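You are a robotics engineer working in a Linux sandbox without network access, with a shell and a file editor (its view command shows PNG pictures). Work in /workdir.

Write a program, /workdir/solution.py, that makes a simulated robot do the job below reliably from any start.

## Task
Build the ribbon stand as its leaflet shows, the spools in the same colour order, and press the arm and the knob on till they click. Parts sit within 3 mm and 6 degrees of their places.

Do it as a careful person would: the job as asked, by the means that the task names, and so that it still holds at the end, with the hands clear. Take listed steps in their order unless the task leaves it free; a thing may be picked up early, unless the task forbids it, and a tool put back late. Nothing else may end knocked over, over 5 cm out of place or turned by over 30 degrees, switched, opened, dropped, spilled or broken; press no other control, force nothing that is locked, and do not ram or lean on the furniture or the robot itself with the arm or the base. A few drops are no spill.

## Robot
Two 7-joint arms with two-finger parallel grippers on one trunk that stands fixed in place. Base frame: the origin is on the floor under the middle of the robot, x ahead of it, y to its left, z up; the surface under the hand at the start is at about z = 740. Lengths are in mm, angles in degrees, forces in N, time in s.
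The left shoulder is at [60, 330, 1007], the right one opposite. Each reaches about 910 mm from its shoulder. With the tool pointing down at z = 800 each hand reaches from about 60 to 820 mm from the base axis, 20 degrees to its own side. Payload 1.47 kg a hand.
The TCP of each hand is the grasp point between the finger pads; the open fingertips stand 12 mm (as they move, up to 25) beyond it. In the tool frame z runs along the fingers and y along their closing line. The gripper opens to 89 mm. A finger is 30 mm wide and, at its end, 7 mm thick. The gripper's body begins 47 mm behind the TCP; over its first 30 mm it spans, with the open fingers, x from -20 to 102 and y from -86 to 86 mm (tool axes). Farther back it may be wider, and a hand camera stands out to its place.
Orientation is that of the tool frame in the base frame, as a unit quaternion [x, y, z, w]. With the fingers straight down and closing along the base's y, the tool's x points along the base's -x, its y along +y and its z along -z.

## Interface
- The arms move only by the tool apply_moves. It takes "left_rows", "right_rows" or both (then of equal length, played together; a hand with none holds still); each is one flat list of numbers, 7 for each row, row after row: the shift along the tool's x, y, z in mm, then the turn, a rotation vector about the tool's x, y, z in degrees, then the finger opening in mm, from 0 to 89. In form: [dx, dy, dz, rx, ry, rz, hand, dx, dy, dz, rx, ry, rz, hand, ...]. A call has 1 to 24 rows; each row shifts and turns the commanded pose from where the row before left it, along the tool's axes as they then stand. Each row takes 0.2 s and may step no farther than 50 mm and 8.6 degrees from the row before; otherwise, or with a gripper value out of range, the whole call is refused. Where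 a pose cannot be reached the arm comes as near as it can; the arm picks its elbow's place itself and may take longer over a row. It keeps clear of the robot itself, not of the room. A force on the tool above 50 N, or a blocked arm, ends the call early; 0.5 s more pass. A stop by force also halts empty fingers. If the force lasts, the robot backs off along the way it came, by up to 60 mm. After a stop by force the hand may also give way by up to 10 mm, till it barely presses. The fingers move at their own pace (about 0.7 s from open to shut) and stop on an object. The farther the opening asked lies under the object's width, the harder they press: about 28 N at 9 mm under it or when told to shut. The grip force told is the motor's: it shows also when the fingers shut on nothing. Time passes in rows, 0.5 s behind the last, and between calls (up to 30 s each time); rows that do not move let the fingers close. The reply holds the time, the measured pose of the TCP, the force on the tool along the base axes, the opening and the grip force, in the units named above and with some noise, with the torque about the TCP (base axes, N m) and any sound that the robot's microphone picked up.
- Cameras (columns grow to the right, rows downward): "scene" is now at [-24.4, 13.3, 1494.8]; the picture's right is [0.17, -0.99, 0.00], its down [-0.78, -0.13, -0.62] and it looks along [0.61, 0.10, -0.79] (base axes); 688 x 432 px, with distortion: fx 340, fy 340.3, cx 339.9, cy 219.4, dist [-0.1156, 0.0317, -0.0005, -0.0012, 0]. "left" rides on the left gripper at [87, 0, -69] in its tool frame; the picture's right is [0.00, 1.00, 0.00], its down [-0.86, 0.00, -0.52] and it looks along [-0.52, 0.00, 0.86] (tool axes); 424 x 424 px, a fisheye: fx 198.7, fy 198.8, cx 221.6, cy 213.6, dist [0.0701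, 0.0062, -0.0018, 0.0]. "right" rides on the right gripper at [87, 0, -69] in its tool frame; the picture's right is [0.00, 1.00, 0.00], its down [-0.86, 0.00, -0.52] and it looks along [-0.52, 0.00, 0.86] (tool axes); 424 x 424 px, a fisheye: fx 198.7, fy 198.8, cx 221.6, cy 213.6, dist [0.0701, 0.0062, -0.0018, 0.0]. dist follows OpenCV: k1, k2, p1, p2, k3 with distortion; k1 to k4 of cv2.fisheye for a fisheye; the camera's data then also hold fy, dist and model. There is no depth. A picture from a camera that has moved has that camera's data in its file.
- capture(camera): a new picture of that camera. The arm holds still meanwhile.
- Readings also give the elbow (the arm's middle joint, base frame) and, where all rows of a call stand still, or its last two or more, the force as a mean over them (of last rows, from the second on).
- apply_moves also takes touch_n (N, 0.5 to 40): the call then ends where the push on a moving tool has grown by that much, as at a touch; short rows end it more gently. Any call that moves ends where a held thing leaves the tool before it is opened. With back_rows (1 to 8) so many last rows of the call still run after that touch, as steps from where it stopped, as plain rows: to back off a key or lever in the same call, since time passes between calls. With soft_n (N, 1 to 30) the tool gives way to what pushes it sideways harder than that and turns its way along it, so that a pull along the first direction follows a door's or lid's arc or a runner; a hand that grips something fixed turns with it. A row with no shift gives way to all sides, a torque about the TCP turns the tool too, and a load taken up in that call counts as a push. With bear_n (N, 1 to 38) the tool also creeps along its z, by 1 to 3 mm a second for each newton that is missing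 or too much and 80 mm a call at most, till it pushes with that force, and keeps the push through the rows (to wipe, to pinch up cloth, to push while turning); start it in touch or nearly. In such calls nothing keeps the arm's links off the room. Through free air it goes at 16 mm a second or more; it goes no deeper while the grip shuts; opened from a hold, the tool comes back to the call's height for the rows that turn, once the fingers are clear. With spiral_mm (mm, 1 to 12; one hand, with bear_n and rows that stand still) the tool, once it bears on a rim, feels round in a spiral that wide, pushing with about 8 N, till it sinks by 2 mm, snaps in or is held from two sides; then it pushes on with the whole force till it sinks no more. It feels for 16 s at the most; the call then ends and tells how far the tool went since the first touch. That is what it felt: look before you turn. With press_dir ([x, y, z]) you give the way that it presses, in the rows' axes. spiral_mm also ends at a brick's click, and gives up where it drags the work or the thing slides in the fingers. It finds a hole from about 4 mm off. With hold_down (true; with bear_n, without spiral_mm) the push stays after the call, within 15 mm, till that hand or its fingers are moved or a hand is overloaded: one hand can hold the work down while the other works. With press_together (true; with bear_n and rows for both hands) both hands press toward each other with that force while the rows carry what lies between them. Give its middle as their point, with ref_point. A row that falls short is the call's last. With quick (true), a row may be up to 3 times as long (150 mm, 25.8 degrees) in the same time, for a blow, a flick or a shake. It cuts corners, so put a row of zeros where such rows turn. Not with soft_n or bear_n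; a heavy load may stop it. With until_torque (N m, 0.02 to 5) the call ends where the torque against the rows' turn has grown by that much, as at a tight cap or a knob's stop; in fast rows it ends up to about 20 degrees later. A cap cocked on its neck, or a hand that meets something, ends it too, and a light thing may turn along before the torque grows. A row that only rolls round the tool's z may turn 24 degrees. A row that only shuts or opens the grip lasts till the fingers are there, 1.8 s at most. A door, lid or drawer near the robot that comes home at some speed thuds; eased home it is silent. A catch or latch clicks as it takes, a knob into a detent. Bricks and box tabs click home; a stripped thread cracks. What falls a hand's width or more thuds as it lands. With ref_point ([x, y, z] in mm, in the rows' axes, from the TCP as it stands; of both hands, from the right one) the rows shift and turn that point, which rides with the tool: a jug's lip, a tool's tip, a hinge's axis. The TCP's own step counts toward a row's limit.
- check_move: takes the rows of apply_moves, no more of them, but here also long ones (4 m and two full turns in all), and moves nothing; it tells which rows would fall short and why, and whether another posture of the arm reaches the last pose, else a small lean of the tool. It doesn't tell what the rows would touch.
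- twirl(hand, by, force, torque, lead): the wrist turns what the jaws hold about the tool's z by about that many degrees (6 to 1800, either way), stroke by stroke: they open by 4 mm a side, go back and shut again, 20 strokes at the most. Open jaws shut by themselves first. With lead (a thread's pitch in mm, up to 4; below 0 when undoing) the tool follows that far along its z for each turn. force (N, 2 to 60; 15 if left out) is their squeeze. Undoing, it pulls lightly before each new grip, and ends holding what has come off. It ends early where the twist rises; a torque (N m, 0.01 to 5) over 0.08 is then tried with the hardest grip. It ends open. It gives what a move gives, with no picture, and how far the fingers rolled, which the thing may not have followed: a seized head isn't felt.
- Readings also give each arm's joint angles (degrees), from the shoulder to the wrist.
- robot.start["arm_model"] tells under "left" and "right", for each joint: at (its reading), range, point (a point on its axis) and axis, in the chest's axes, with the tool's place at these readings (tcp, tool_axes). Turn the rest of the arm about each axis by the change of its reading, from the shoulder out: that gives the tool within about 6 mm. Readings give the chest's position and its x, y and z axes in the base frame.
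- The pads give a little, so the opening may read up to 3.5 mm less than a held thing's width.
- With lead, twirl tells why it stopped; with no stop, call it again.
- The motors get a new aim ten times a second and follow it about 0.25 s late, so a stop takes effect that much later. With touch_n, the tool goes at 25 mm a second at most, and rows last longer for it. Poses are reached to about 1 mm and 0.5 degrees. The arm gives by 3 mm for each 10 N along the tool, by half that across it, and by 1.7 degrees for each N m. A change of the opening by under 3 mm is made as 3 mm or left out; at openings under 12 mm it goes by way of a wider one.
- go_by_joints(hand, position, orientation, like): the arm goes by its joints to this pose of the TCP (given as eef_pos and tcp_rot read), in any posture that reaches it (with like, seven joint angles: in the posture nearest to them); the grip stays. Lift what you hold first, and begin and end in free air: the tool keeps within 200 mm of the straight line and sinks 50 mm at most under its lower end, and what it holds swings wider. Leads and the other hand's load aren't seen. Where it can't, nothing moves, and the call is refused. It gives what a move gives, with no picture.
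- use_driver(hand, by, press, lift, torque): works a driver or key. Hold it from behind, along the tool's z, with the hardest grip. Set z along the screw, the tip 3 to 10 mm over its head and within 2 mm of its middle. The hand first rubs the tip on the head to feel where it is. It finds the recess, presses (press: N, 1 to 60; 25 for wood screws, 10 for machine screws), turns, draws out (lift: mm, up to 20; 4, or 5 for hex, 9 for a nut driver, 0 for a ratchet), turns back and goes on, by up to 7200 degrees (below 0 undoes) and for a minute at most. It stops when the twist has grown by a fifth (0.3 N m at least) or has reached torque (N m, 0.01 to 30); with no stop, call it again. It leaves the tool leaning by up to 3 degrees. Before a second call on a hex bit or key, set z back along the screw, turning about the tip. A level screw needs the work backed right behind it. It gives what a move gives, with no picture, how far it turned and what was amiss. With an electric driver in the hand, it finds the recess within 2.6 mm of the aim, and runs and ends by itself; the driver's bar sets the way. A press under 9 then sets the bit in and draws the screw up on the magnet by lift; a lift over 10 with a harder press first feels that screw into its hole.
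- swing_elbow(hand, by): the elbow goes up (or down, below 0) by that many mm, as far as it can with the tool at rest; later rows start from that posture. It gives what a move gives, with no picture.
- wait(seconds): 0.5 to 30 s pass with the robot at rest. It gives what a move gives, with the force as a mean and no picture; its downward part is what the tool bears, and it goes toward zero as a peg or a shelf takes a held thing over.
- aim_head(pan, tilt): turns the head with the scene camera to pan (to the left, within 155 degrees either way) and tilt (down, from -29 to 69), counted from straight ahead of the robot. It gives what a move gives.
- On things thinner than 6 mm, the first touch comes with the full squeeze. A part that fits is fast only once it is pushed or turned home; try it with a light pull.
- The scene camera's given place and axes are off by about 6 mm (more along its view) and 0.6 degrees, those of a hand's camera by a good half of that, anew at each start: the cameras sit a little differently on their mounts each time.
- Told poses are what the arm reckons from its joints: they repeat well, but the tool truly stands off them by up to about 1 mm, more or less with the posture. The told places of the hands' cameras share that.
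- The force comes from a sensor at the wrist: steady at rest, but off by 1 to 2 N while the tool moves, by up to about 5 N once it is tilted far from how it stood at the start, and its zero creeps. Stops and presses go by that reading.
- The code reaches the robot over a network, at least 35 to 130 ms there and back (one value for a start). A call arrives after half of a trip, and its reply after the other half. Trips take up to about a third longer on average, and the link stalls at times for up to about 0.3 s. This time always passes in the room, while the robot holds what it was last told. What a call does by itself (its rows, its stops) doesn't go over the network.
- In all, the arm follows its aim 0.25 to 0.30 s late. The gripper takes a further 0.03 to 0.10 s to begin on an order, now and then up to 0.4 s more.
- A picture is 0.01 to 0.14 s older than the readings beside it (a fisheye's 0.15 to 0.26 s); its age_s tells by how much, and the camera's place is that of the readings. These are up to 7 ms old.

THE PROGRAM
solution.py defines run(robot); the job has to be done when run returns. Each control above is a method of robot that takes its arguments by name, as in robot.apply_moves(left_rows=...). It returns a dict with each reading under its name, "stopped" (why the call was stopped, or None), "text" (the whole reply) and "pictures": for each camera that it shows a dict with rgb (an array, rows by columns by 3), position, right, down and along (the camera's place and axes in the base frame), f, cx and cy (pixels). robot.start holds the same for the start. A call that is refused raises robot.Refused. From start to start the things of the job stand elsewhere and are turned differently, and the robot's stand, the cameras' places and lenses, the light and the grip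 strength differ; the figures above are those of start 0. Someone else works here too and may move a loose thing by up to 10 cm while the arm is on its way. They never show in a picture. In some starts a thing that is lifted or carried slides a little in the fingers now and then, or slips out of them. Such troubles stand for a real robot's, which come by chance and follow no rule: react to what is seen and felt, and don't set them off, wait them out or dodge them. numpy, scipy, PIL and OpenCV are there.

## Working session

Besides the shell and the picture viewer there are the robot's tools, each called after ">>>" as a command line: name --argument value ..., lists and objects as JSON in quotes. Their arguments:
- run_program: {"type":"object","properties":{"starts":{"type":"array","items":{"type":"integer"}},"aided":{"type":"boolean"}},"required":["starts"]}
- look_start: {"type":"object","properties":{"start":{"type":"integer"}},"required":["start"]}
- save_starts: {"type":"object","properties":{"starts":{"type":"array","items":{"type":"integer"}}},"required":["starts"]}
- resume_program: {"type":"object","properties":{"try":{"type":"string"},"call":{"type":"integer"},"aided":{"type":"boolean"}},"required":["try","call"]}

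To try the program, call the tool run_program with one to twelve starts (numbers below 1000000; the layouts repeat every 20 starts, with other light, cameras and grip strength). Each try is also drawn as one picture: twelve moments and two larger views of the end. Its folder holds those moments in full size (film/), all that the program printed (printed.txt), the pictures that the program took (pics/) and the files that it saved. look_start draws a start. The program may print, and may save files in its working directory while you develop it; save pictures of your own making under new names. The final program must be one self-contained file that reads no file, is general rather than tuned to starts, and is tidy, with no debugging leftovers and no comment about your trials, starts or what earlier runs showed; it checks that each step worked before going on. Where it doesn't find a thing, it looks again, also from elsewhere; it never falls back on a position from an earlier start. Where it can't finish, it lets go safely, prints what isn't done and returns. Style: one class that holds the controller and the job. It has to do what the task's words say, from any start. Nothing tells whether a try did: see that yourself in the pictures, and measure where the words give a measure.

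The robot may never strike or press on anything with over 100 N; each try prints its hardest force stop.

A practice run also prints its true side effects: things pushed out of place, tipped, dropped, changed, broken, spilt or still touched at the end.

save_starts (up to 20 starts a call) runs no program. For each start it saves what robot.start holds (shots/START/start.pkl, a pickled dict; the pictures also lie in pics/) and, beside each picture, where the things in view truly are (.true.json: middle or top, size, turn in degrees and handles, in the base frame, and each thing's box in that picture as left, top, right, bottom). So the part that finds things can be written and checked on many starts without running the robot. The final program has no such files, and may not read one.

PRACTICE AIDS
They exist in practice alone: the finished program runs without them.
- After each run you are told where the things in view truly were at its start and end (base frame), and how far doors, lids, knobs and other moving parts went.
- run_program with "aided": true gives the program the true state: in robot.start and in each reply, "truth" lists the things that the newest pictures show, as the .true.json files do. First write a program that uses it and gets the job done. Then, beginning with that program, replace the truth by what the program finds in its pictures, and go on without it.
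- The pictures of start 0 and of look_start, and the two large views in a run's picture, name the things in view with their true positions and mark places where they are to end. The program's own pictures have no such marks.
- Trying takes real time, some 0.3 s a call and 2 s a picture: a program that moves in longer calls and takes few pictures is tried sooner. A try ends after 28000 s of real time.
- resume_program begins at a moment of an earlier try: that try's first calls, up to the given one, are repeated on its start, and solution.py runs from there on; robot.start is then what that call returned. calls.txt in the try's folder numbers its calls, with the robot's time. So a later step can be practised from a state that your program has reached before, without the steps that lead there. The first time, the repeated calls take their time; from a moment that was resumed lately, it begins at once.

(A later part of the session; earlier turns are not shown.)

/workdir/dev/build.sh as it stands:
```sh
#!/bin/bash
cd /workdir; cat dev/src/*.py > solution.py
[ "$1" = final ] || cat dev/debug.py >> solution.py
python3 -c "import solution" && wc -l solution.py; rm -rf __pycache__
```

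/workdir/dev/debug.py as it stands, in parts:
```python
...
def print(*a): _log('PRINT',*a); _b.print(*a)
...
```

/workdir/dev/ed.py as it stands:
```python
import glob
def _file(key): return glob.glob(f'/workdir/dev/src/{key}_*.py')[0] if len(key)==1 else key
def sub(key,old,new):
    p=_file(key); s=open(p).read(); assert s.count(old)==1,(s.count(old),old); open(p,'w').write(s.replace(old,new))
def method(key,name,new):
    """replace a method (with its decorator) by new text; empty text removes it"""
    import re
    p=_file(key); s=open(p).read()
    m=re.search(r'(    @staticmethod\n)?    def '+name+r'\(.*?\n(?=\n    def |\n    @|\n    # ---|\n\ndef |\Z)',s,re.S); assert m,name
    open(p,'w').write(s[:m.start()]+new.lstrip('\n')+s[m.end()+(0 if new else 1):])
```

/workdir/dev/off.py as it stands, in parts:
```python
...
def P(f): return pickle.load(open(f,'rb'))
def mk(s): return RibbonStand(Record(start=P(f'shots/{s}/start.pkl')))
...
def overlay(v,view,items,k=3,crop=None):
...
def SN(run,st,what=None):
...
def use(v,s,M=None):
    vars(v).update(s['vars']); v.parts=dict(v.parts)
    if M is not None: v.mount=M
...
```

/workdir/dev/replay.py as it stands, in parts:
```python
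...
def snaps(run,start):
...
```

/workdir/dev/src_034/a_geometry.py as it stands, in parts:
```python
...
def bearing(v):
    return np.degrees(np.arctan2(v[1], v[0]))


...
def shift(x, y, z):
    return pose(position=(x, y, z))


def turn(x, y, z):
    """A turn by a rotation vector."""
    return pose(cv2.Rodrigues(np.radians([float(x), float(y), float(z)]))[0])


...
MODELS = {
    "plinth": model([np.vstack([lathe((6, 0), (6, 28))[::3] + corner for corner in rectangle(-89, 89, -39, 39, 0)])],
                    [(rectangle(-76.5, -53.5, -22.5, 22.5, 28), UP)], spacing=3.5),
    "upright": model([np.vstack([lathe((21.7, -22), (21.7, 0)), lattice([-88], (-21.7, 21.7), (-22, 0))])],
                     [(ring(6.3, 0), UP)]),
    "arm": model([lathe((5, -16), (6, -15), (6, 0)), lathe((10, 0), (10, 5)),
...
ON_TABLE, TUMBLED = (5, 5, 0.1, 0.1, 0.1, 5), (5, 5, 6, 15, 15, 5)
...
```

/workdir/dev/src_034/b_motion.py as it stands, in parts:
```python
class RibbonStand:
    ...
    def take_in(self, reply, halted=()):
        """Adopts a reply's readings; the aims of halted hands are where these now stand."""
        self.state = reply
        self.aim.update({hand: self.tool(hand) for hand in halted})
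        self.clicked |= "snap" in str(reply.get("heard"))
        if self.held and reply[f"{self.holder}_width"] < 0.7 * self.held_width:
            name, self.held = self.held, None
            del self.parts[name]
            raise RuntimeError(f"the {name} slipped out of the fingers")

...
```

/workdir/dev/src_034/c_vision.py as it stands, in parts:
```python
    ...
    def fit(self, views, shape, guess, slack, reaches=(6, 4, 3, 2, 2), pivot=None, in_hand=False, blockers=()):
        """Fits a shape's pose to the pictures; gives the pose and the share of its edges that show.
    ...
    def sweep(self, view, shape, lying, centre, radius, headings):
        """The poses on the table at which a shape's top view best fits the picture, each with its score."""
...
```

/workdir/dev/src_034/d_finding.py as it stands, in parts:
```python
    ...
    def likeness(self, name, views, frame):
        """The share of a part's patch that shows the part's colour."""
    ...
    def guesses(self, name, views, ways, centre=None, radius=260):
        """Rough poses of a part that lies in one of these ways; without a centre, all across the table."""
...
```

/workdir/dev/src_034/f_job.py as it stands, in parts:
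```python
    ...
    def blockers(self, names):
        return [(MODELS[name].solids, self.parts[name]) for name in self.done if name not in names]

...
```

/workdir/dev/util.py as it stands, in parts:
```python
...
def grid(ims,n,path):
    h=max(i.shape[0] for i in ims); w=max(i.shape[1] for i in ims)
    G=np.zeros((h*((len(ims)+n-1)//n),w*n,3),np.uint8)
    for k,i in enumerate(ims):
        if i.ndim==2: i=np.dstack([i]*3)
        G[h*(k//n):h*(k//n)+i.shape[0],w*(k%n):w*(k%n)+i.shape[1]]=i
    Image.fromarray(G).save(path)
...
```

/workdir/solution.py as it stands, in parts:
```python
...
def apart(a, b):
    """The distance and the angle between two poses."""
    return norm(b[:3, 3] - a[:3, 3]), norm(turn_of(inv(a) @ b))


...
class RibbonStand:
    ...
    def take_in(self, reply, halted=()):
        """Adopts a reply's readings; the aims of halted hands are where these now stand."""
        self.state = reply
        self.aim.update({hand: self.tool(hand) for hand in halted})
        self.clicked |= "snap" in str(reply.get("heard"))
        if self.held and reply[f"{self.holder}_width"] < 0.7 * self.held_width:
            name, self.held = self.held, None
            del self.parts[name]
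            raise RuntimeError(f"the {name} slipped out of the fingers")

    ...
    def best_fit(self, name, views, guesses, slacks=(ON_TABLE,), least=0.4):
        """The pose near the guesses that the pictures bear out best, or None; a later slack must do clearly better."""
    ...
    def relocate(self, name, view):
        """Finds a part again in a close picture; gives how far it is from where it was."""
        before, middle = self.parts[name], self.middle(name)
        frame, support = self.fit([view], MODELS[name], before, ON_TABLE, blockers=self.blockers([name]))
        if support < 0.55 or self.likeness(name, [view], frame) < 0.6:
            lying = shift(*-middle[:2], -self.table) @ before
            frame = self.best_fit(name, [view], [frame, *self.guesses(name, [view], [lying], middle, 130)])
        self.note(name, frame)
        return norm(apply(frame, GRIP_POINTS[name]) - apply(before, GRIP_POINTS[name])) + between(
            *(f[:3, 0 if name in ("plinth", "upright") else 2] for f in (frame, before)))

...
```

View /workdir/v/a.png

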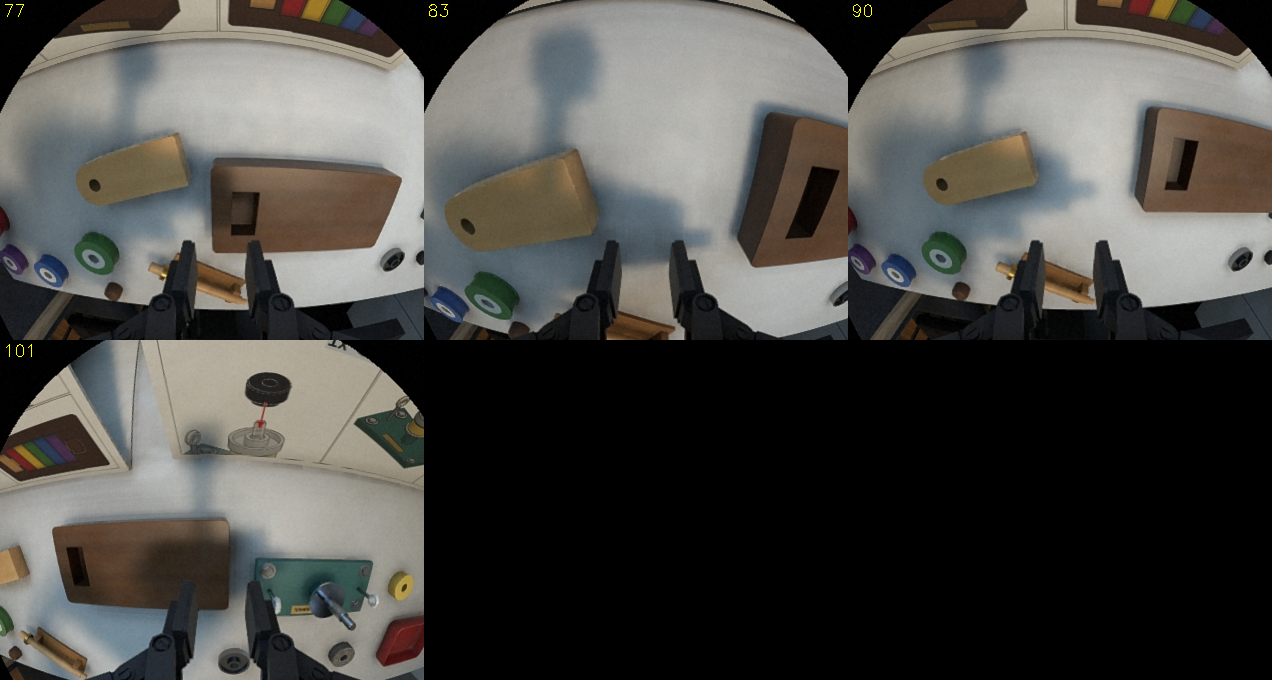

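```bash
cd /workdir; cat > dev/t33.py <<'EOF'
from off import *
S=SN(35,70,['relocate']); v=mk(10)
for s in S[:4]:
    use(v,s); name,view=s['args']
    before,middle=v.parts[name],v.middle(name)
    lying=shift(*-middle[:2],-v.table)@before
    print('call',s['n'],'before',middle.round(),round(bearing(before[:3,0])))
    raw=v.sweep(view,MODELS[name],lying,middle,130,range(0,360,5))[:6]
    for sc,f in raw: print('   raw',round(sc,2),f[:2,3].round(),round(bearing(f[:3,0])),round(v.likeness(name,[view],f),2))
    for g in [before,before@turn(0,0,180),*v.guesses(name,[view],[lying],middle,130)[:4]]:
        for gg in (g,g@turn(0,0,180)):
            f,sup=v.fit([view],MODELS[name],gg,ON_TABLE)
            print('   ',f[:2,3].round(),round(bearing(f[:3,0])),round(sup,2),round(v.likeness(name,[view],f),2),end=' |')
        print()
EOF
cd dev; python3 t33.py 2>&1 | head -60 | cut -c1-160
```

```text
call 65 before [620.  77. 754.] -88
   raw 0.88 [620.  77.] -88 0.92
   raw 0.71 [620.  75.] 92 0.92
   raw 0.53 [620.  61.] 92 0.92
   raw 0.49 [622.  35.] 92 0.92
   raw 0.46 [622.  59.] -88 0.92
   raw 0.43 [622.  35.] -88 0.81
    [620.  76.] -88 0.81 0.92 |    [620.  76.] 92 0.73 0.92 |
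    [620.  76.] 92 0.73 0.92 |    [620.  76.] -88 0.81 0.92 |
    [620.  76.] -88 0.81 0.92 |    [620.  76.] 92 0.73 0.92 |
    [620.  76.] 92 0.73 0.92 |    [620.  76.] -88 0.81 0.92 |
    [620.  57.] 92 0.57 0.92 |    [620.  58.] -88 0.53 0.92 |
    [621.  35.] 92 0.55 0.92 |    [621.  35.] -88 0.48 0.81 |
call 76 before [620.  76. 754.] -88
   raw 0.68 [672.   4.] -88 0.91
   raw 0.59 [670.  20.] -88 0.92
   raw 0.52 [672.   4.] 92 0.92
   raw 0.51 [670.  14.] 92 0.92
   raw 0.42 [670.  42.] -88 0.92
   raw 0.41 [672. -12.] 92 0.92
    [617.  77.] -85 0.04 0.5 |    [619.  78.] 91 0.04 0.38 |
    [619.  78.] 91 0.04 0.38 |    [617.  77.] -85 0.04 0.5 |
    [670.   3.] -88 0.79 0.91 |    [670.   3.] 92 0.87 0.92 |
    [670.  18.] -88 0.51 0.92 |    [670.  19.] 92 0.5 0.92 |
    [670.   3.] 92 0.87 0.92 |    [670.   3.] -88 0.79 0.91 |
    [670.  13.] 92 0.59 0.92 |    [670.  13.] -88 0.54 0.91 |
call 85 before [670.   3. 754.] 92
   raw 0.86 [670.   3.] -88 0.92
   raw 0.69 [670.   3.] 92 0.92
   raw 0.61 [670. -13.] 92 0.92
   raw 0.51 [670. -13.] -88 0.92
   raw 0.5 [670.  23.] -88 0.92
   raw 0.47 [674. -37.] 92 0.92
    [670.   3.] 92 0.69 0.92 |    [670.   3.] -88 0.82 0.92 |
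    [670.   3.] -88 0.82 0.92 |    [670.   3.] 92 0.69 0.92 |
    [670.   3.] -88 0.82 0.92 |    [670.   3.] 92 0.69 0.92 |
    [670.   3.] 92 0.69 0.92 |    [670.   3.] -88 0.82 0.92 |
    [670. -15.] 92 0.52 0.92 |    [670. -14.] -88 0.54 0.92 |
    [670. -14.] -88 0.53 0.92 |    [670. -15.] 92 0.52 0.92 |
call 93 before [670.   3. 754.] 92
   raw 0.86 [670.   3.] -88 0.92
   raw 0.7 [672.   3.] 92 0.92
   raw 0.57 [672. -13.] 92 0.92
   raw 0.49 [670.  19.] -88 0.92
   raw 0.49 [672. -17.] -88 0.92
   raw 0.46 [674. -37.] 92 0.92
    [670.   3.] 92 0.66 0.92 |    [670.   3.] -88 0.81 0.92 |
    [670.   3.] -88 0.81 0.92 |    [670.   3.] 92 0.66 0.92 |
    [670.   3.] -88 0.81 0.92 |    [670.   3.] 92 0.66 0.92 |
    [670.   3.] 92 0.66 0.92 |    [670.   3.] -88 0.81 0.92 |
    [671. -15.] 92 0.51 0.92 |    [671. -14.] -88 0.5 0.92 |
    [670.  21.] -88 0.46 0.92 |    [670.  18.] 92 0.39 0.92 |
```

```bash
cd /workdir; for f in runs/0{23,24,25,26,27,28,29,30,31,32,33,34,35}_start*/log.txt; do [ -f $f ] && grep -A3 "left the tool" $f | grep -E "left the tool|PRINT" | sed -E 's/.*left the tool.*\] ([0-9.]+)$/LEFT w=\1/; s/ *[0-9]+ PRINT (Trouble: )?//' | tr '\n' ' ' | sed "s|^|$(basename $(dirname $f)) |; s/ out of the fingers//g; s/the //g" | cut -c1-230 | grep . ; done; echo; cat runs/03[0-5]_start*/log.txt | grep -c "left the tool"; cat runs/03[0-5]_start*/log.txt | grep -c "slipped out"
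```

```text
023_start0 LEFT w=0.00 green slipped. LEFT w=0.00 knob slipped. LEFT w=0.00 knob slipped. 
023_start6 LEFT w=5.20 upright slipped. LEFT w=0.00 upright slipped. 
027_start13 LEFT w=0.00 plinth slipped. LEFT w=0.00 green slipped. LEFT w=0.00 blue slipped. 
027_start15 LEFT w=16.30 upright slipped. 
030_start24 LEFT w=88.90 plinth slipped. 
030_start25 LEFT w=0.00 purple slipped. 
030_start27 LEFT w=0.00 upright slipped. 
031_start43 LEFT w=0.00 upright slipped. LEFT w=4.00 purple slipped. 
031_start46 LEFT w=0.00 blue slipped. 
031_start47 LEFT w=0.00 plinth slipped. LEFT w=0.00 plinth slipped. LEFT w=0.00 blue slipped. 
031_start49 LEFT w=0.00 LEFT w=0.00 knob slipped. LEFT w=0.00 knob slipped. 
032_start40 LEFT w=0.00 knob slipped. 
032_start44 LEFT w=0.00 knob slipped. 
032_start45 LEFT w=0.00 purple slipped. 
035_start62 LEFT w=43.80 left hand met something on its way. yellow slipped. 
035_start65 LEFT w=0.00 yellow slipped. LEFT w=28.50 blue slipped. LEFT w=0.00 purple slipped. 
035_start66 LEFT w=0.00 knob slipped. 
035_start67 LEFT w=0.00 knob slipped. LEFT w=0.00 knob slipped. 

22
22
```

```bash
cd /workdir/dev; python3 - <<'EOF'
from ed import *
sub('b','''        if self.held and reply[f"{self.holder}_width"] < 0.7 * self.held_width:
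''','''        lost = "left the tool" in str(reply.get("stopped"))
        if self.held and (lost or reply[f"{self.holder}_width"] < 0.7 * self.held_width):
''')
sub('e','''            frame = self.best_fit(name, [view], [frame, *self.guesses(name, [view], [lying], middle, 130)])
''','''            guesses = self.guesses(name, [view], [lying], middle, 130)
            # A part that is only partly in the picture may fit as well end for end.
            frame = self.best_fit(name, [view], [frame, *(guess for guess in guesses if apart(guess, before)[1] < 90)])
''')
EOF
cat > t34.py <<'EOF'
from off import *
import re
worst=0;n=0
for d in sorted(glob.glob('runs/03[0-5]_start*/snaps.pkl')):
    run,st=map(int,re.findall(r'(\d+)_start(\d+)',d)[0])
    if run==34: continue
    raw=[s for s in P(d) if s['what']=='relocate']
    if not any(s.get('result',99)>5 for s in raw): continue
    v=mk(st%20)
    for s in SN(run,st,['relocate']):
        if s.get('result',99)<=5: continue
        use(v,s); name,view=s['args']
        try: r=round(v.relocate(name,view),1)
        except RuntimeError as e: r=str(e)
        old=s.get('result'); n+=1
        print(run,st,name,'old',old and round(old,1),'new',r,'turned',round(apart(s['vars']['parts'][name],v.parts[name])[1]))
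EOF
python3 t34.py 2>&1 | head -60 | cut -c1-160
cd ..; bash dev/build.sh final; awk 'length>120' solution.py | wc -l; python3 -m pyflakes solution.py 2>&1 | head; grep -n "#" solution.py | grep -v -- "-----" | cut -c1-170; grep -nE "open\(|pickle|truth|print\(" solution.py | cut -c1-150
```

```text
30 27 upright old None new the upright is not in sight turned 0
30 6 upright old 99.2 new 98.8 turned 4
31 46 upright old 22.2 new 22.2 turned 0
31 48 upright old 63.7 new 63.7 turned 1
31 49 knob old 5.1 new 5.1 turned 0
31 53 upright old 55.6 new 55.6 turned 2
32 58 plinth old 106.6 new 106.6 turned 9
35 66 knob old 177.0 new 5.0 turned 1
35 66 knob old 162.8 new 4.7 turned 1
35 66 knob old 157.4 new 22.5 turned 22
35 66 knob old 175.9 new 1.0 turned 1
35 67 knob old 5.4 new 5.4 turned 1
35 67 knob old 5.5 new 5.5 turned 1
35 70 plinth old 430.9 new 89.4 turned 0
1590 solution.py
0
python3.13: No module named pyflakes
214:# The plinth's x runs from the socket to the far end. The other parts share the
215:# axes of the finished stand: z along the arm, x up; their seats lie on that axis.
240:# The ways in which a loose part can lie on the table, the usual one first.
250:# Points at which a part shows its colour, with its range of hue, least saturation and highest log brightness.
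262:# The leaflet's frame lies on its foot line under the "from above" panel, x toward its back.
268:# The map of heights: its corner, cell size and cell count, and the gaps that it tells apart.
1079:            # A part that is only partly in the picture may fit as well end for end.
453:    def footprint(self, points):
465:            heights = np.maximum(heights, self.footprint(body) * (body[:, 2].max() - self.table))
894:        known = self.widen(sum(self.footprint(apply(frame, np.vstack(MODELS[name].bodies)))
896:        top = self.footprint(self.cells[labels.ravel() == 1 + np.bincount(labels[known], minlength=2)[1:].argmax()])
1575:            print(f"Trouble: {trouble}.")
1584:            print("The hands are not back at rest.")
1586:        print(f"Not done: {', '.join(left)}." if left else "The ribbon stand is built.")
```

```bash
cd /workdir; dev/L 35 66 | sed -n '/== build knob/,$p' | grep -vE "travel|go_home|unbrace" | head -60 | cut -c1-150; cd dev; python3 - <<'EOF'
from off import *
v=mk(6); ims=[]
for s in SN(35,66,['relocate']):
    name,view=s['args']
    if name!='knob': continue
    use(v,s); b=v.parts[name]; f,sup=v.fit([view],MODELS[name],b,ON_TABLE,blockers=v.blockers([name]))
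    old=s['after'][name]; so=v.fit([view],MODELS[name],old,ON_TABLE)[1]
    print(s['n'],os.path.basename(view.file),'before',v.middle(name).round(),b[:3,2].round(2),'sup',round(sup,2),'like',round(v.likeness(name,[view],f),2),'| old',v.middle(name,old).round(),old[:3,2].round(2),round(so,2))
    if s['result']>5:
        v.relocate(name,view)
        ims+=[overlay(v,view,[(MODELS[name],x)],5,260) for x in (old,v.parts[name])]
util.grid(ims,4,'/workdir/v/a.png')
EOF
```

```text
 582 == build knob t 677.10
 592 relocate knob moved 0.46 sup 0.84 
 605 picked knob (-80,49,0) 2.27 w 25.50 sup 0.81 0.56 [-17.55,-0.02,26.51] 
 614 ! apply_moves stopped in row 7 (left hand): the held thing left the tool; the commanded pose is now the measured one None [614.9,158.9,838.5] 0.0
 614 PRINT Trouble: the knob slipped out of the fingers.
 614 withdraw t 717.00
 634 look_around 1 t 744.90
 662 recover knob . t 773.80
 686 recovered [708.95,236.66,753.02] [1,-0,0] cpu 7.19
 695 relocate knob moved 176.96 sup 0.51 
 695 hole 0.00 [0.98,0.17,0] 
 695 found plinth rest upright arm red yellow green blue knob
 695 == build purple t 831.90
 703 stand sup 0.67 moved [-0.46,0.11,0.08] lean 1.65 
 703 inspect purple short -0.84 sup [0.61] allow 2.65 
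 703 == build knob t 841.20
 703 move_part knob . t 841.20
 713 relocate knob moved 162.85 sup 0.50 
 721 relocate knob moved 157.40 sup 0.36 
 729 relocate knob moved 175.93 sup 0.46 
 734 relocate knob moved 2.26 sup 0.79 
 744 picked knob (0,-20,9) 6.18 w 25.80 sup 0.79 0.64 [-16.63,0.24,24.79] 
 744 set_down [675.6,254.3,768.6]/[-80,70] [678.7,236.6,740]/[-80,180] t 893.40
 766 relocate knob moved 0.10 sup 0.52 
 766 hole 0.00 [0,-0,1] 
 775 relocate knob moved 1.66 sup 0.84 
 785 picked knob (70,49,0) 0.77 w 25.80 sup 0.63 0.56 [-16.65,-0.25,26.99] 
 796 held [-0.01,0.17,0.04] [0.02,-0,0] sup 0.77 w 25.80 
 796 stand sup 0.70 moved [-0.59,1.05,-1.28] lean 2.24 
 807 braced [568.6,-116.2,837.8]/[80,60] [0,-1.9,1.7]
 815 held [0.4,0.09,0.04] [0.01,-0.07,0] sup 0.77 w 25.80 
 815 stand sup 0.69 moved [-0.17,-0.67,-0.26] lean 2.35 
 829 feed True [0.57,0.07] 3.60 [1.5,1.1,1.1]
 829 press 12.00 t 989.50
 847 stand sup 0.61 moved [1.46,0.16,1.08] lean 1.88 
 847 inspect knob short 3.04 sup [0.66] allow 2.65 
 847 push_home knob 3.04 t 1008.50
 855 press 43.00 t 1017.80
 866 ! apply_moves None snap [604.7,78.5,844.3] 0.00
 866 force [2.3,17.8,1.3] [-2.9,-14.1,3.6]
 877 stand sup 0.66 moved [-2.29,0.49,-0.33] lean 2.04 
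 877 inspect knob short 1.00 sup [0.65] allow 2.65 
 877 withdraw t 1040.20
 901 PRINT The ribbon stand is built.
592 642_left.png before [692.  58. 750.] [-0. -0.  1.] sup 0.84 like 0.85 | old [692.  58. 750.] [-0. -0.  1.] 0.84
695 748_left.png before [709. 237. 753.] [ 0.97  0.26 -0.  ] sup 0.51 like 0.9 | old [709. 237. 753.] [-0.98 -0.17 -0.  ] 0.77
713 767_left.png before [709. 237. 753.] [0.98 0.17 0.  ] sup 0.5 like 0.85 | old [708. 236. 753.] [-0.99  0.15  0.  ] 0.56
721 775_left.png before [708. 236. 753.] [-0.99  0.15  0.  ] sup 0.36 like 0.9 | old [712. 237. 753.] [0.96 0.27 0.  ] 0.78
729 783_left.png before [712. 237. 753.] [0.96 0.27 0.  ] sup 0.46 like 0.85 | old [708. 237. 753.] [-0.98 -0.17  0.  ] 0.69
734 789_left.png before [708. 237. 753.] [-0.98 -0.17  0.  ] sup 0.79 like 0.9 | old [708. 236. 753.] [-0.98 -0.21  0.  ] 0.8
766 821_left.png before [679. 237. 750.] [ 0.  0. -1.] sup 0.52 like 0.85 | old [679. 237. 750.] [-0.  0. -1.] 0.52
775 831_left.png before [679. 237. 750.] [ 0. -0.  1.] sup 0.84 like 0.9 | old [677. 237. 750.] [ 0. -0.  1.] 0.84
```

View /workdir/v/a.png

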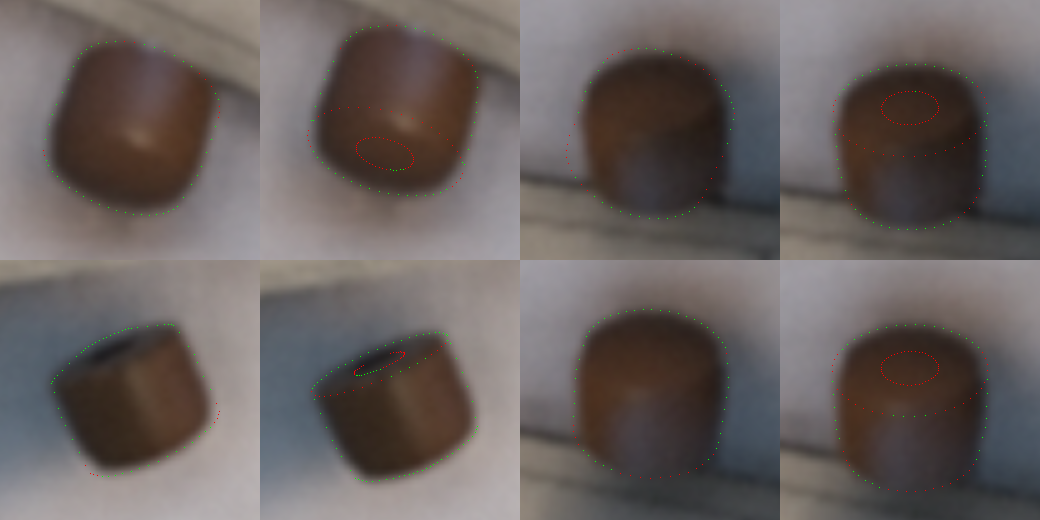

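```bash
cd /workdir; rm -rf dev/src_036; cp -r dev/src dev/src_036
python3 - <<'EOF'
import ast,re,collections
s=open('solution.py').read(); t=ast.parse(s)
words=collections.Counter(re.findall(r'[A-Za-z_]\w*',s))
names=[n.name for n in ast.walk(t) if isinstance(n,ast.FunctionDef)]+[n.id for n in ast.walk(t) if isinstance(n,ast.Name) and isinstance(n.ctx,ast.Store)]+[(a.asname or a.name) for n in ast.walk(t) if isinstance(n,(ast.Import,ast.ImportFrom)) for a in n.names]
print('unused:',sorted({n for n in names if words[n]<2}), 'classes:',[n.name for n in t.body if isinstance(n,ast.ClassDef)])
EOF
md5sum solution.py; tail -4 solution.py
```

```text
unused: ['__init__'] classes: ['RibbonStand']
c866aad674fc70378061511482621723  solution.py


def run(robot):
    RibbonStand(robot).run()
```

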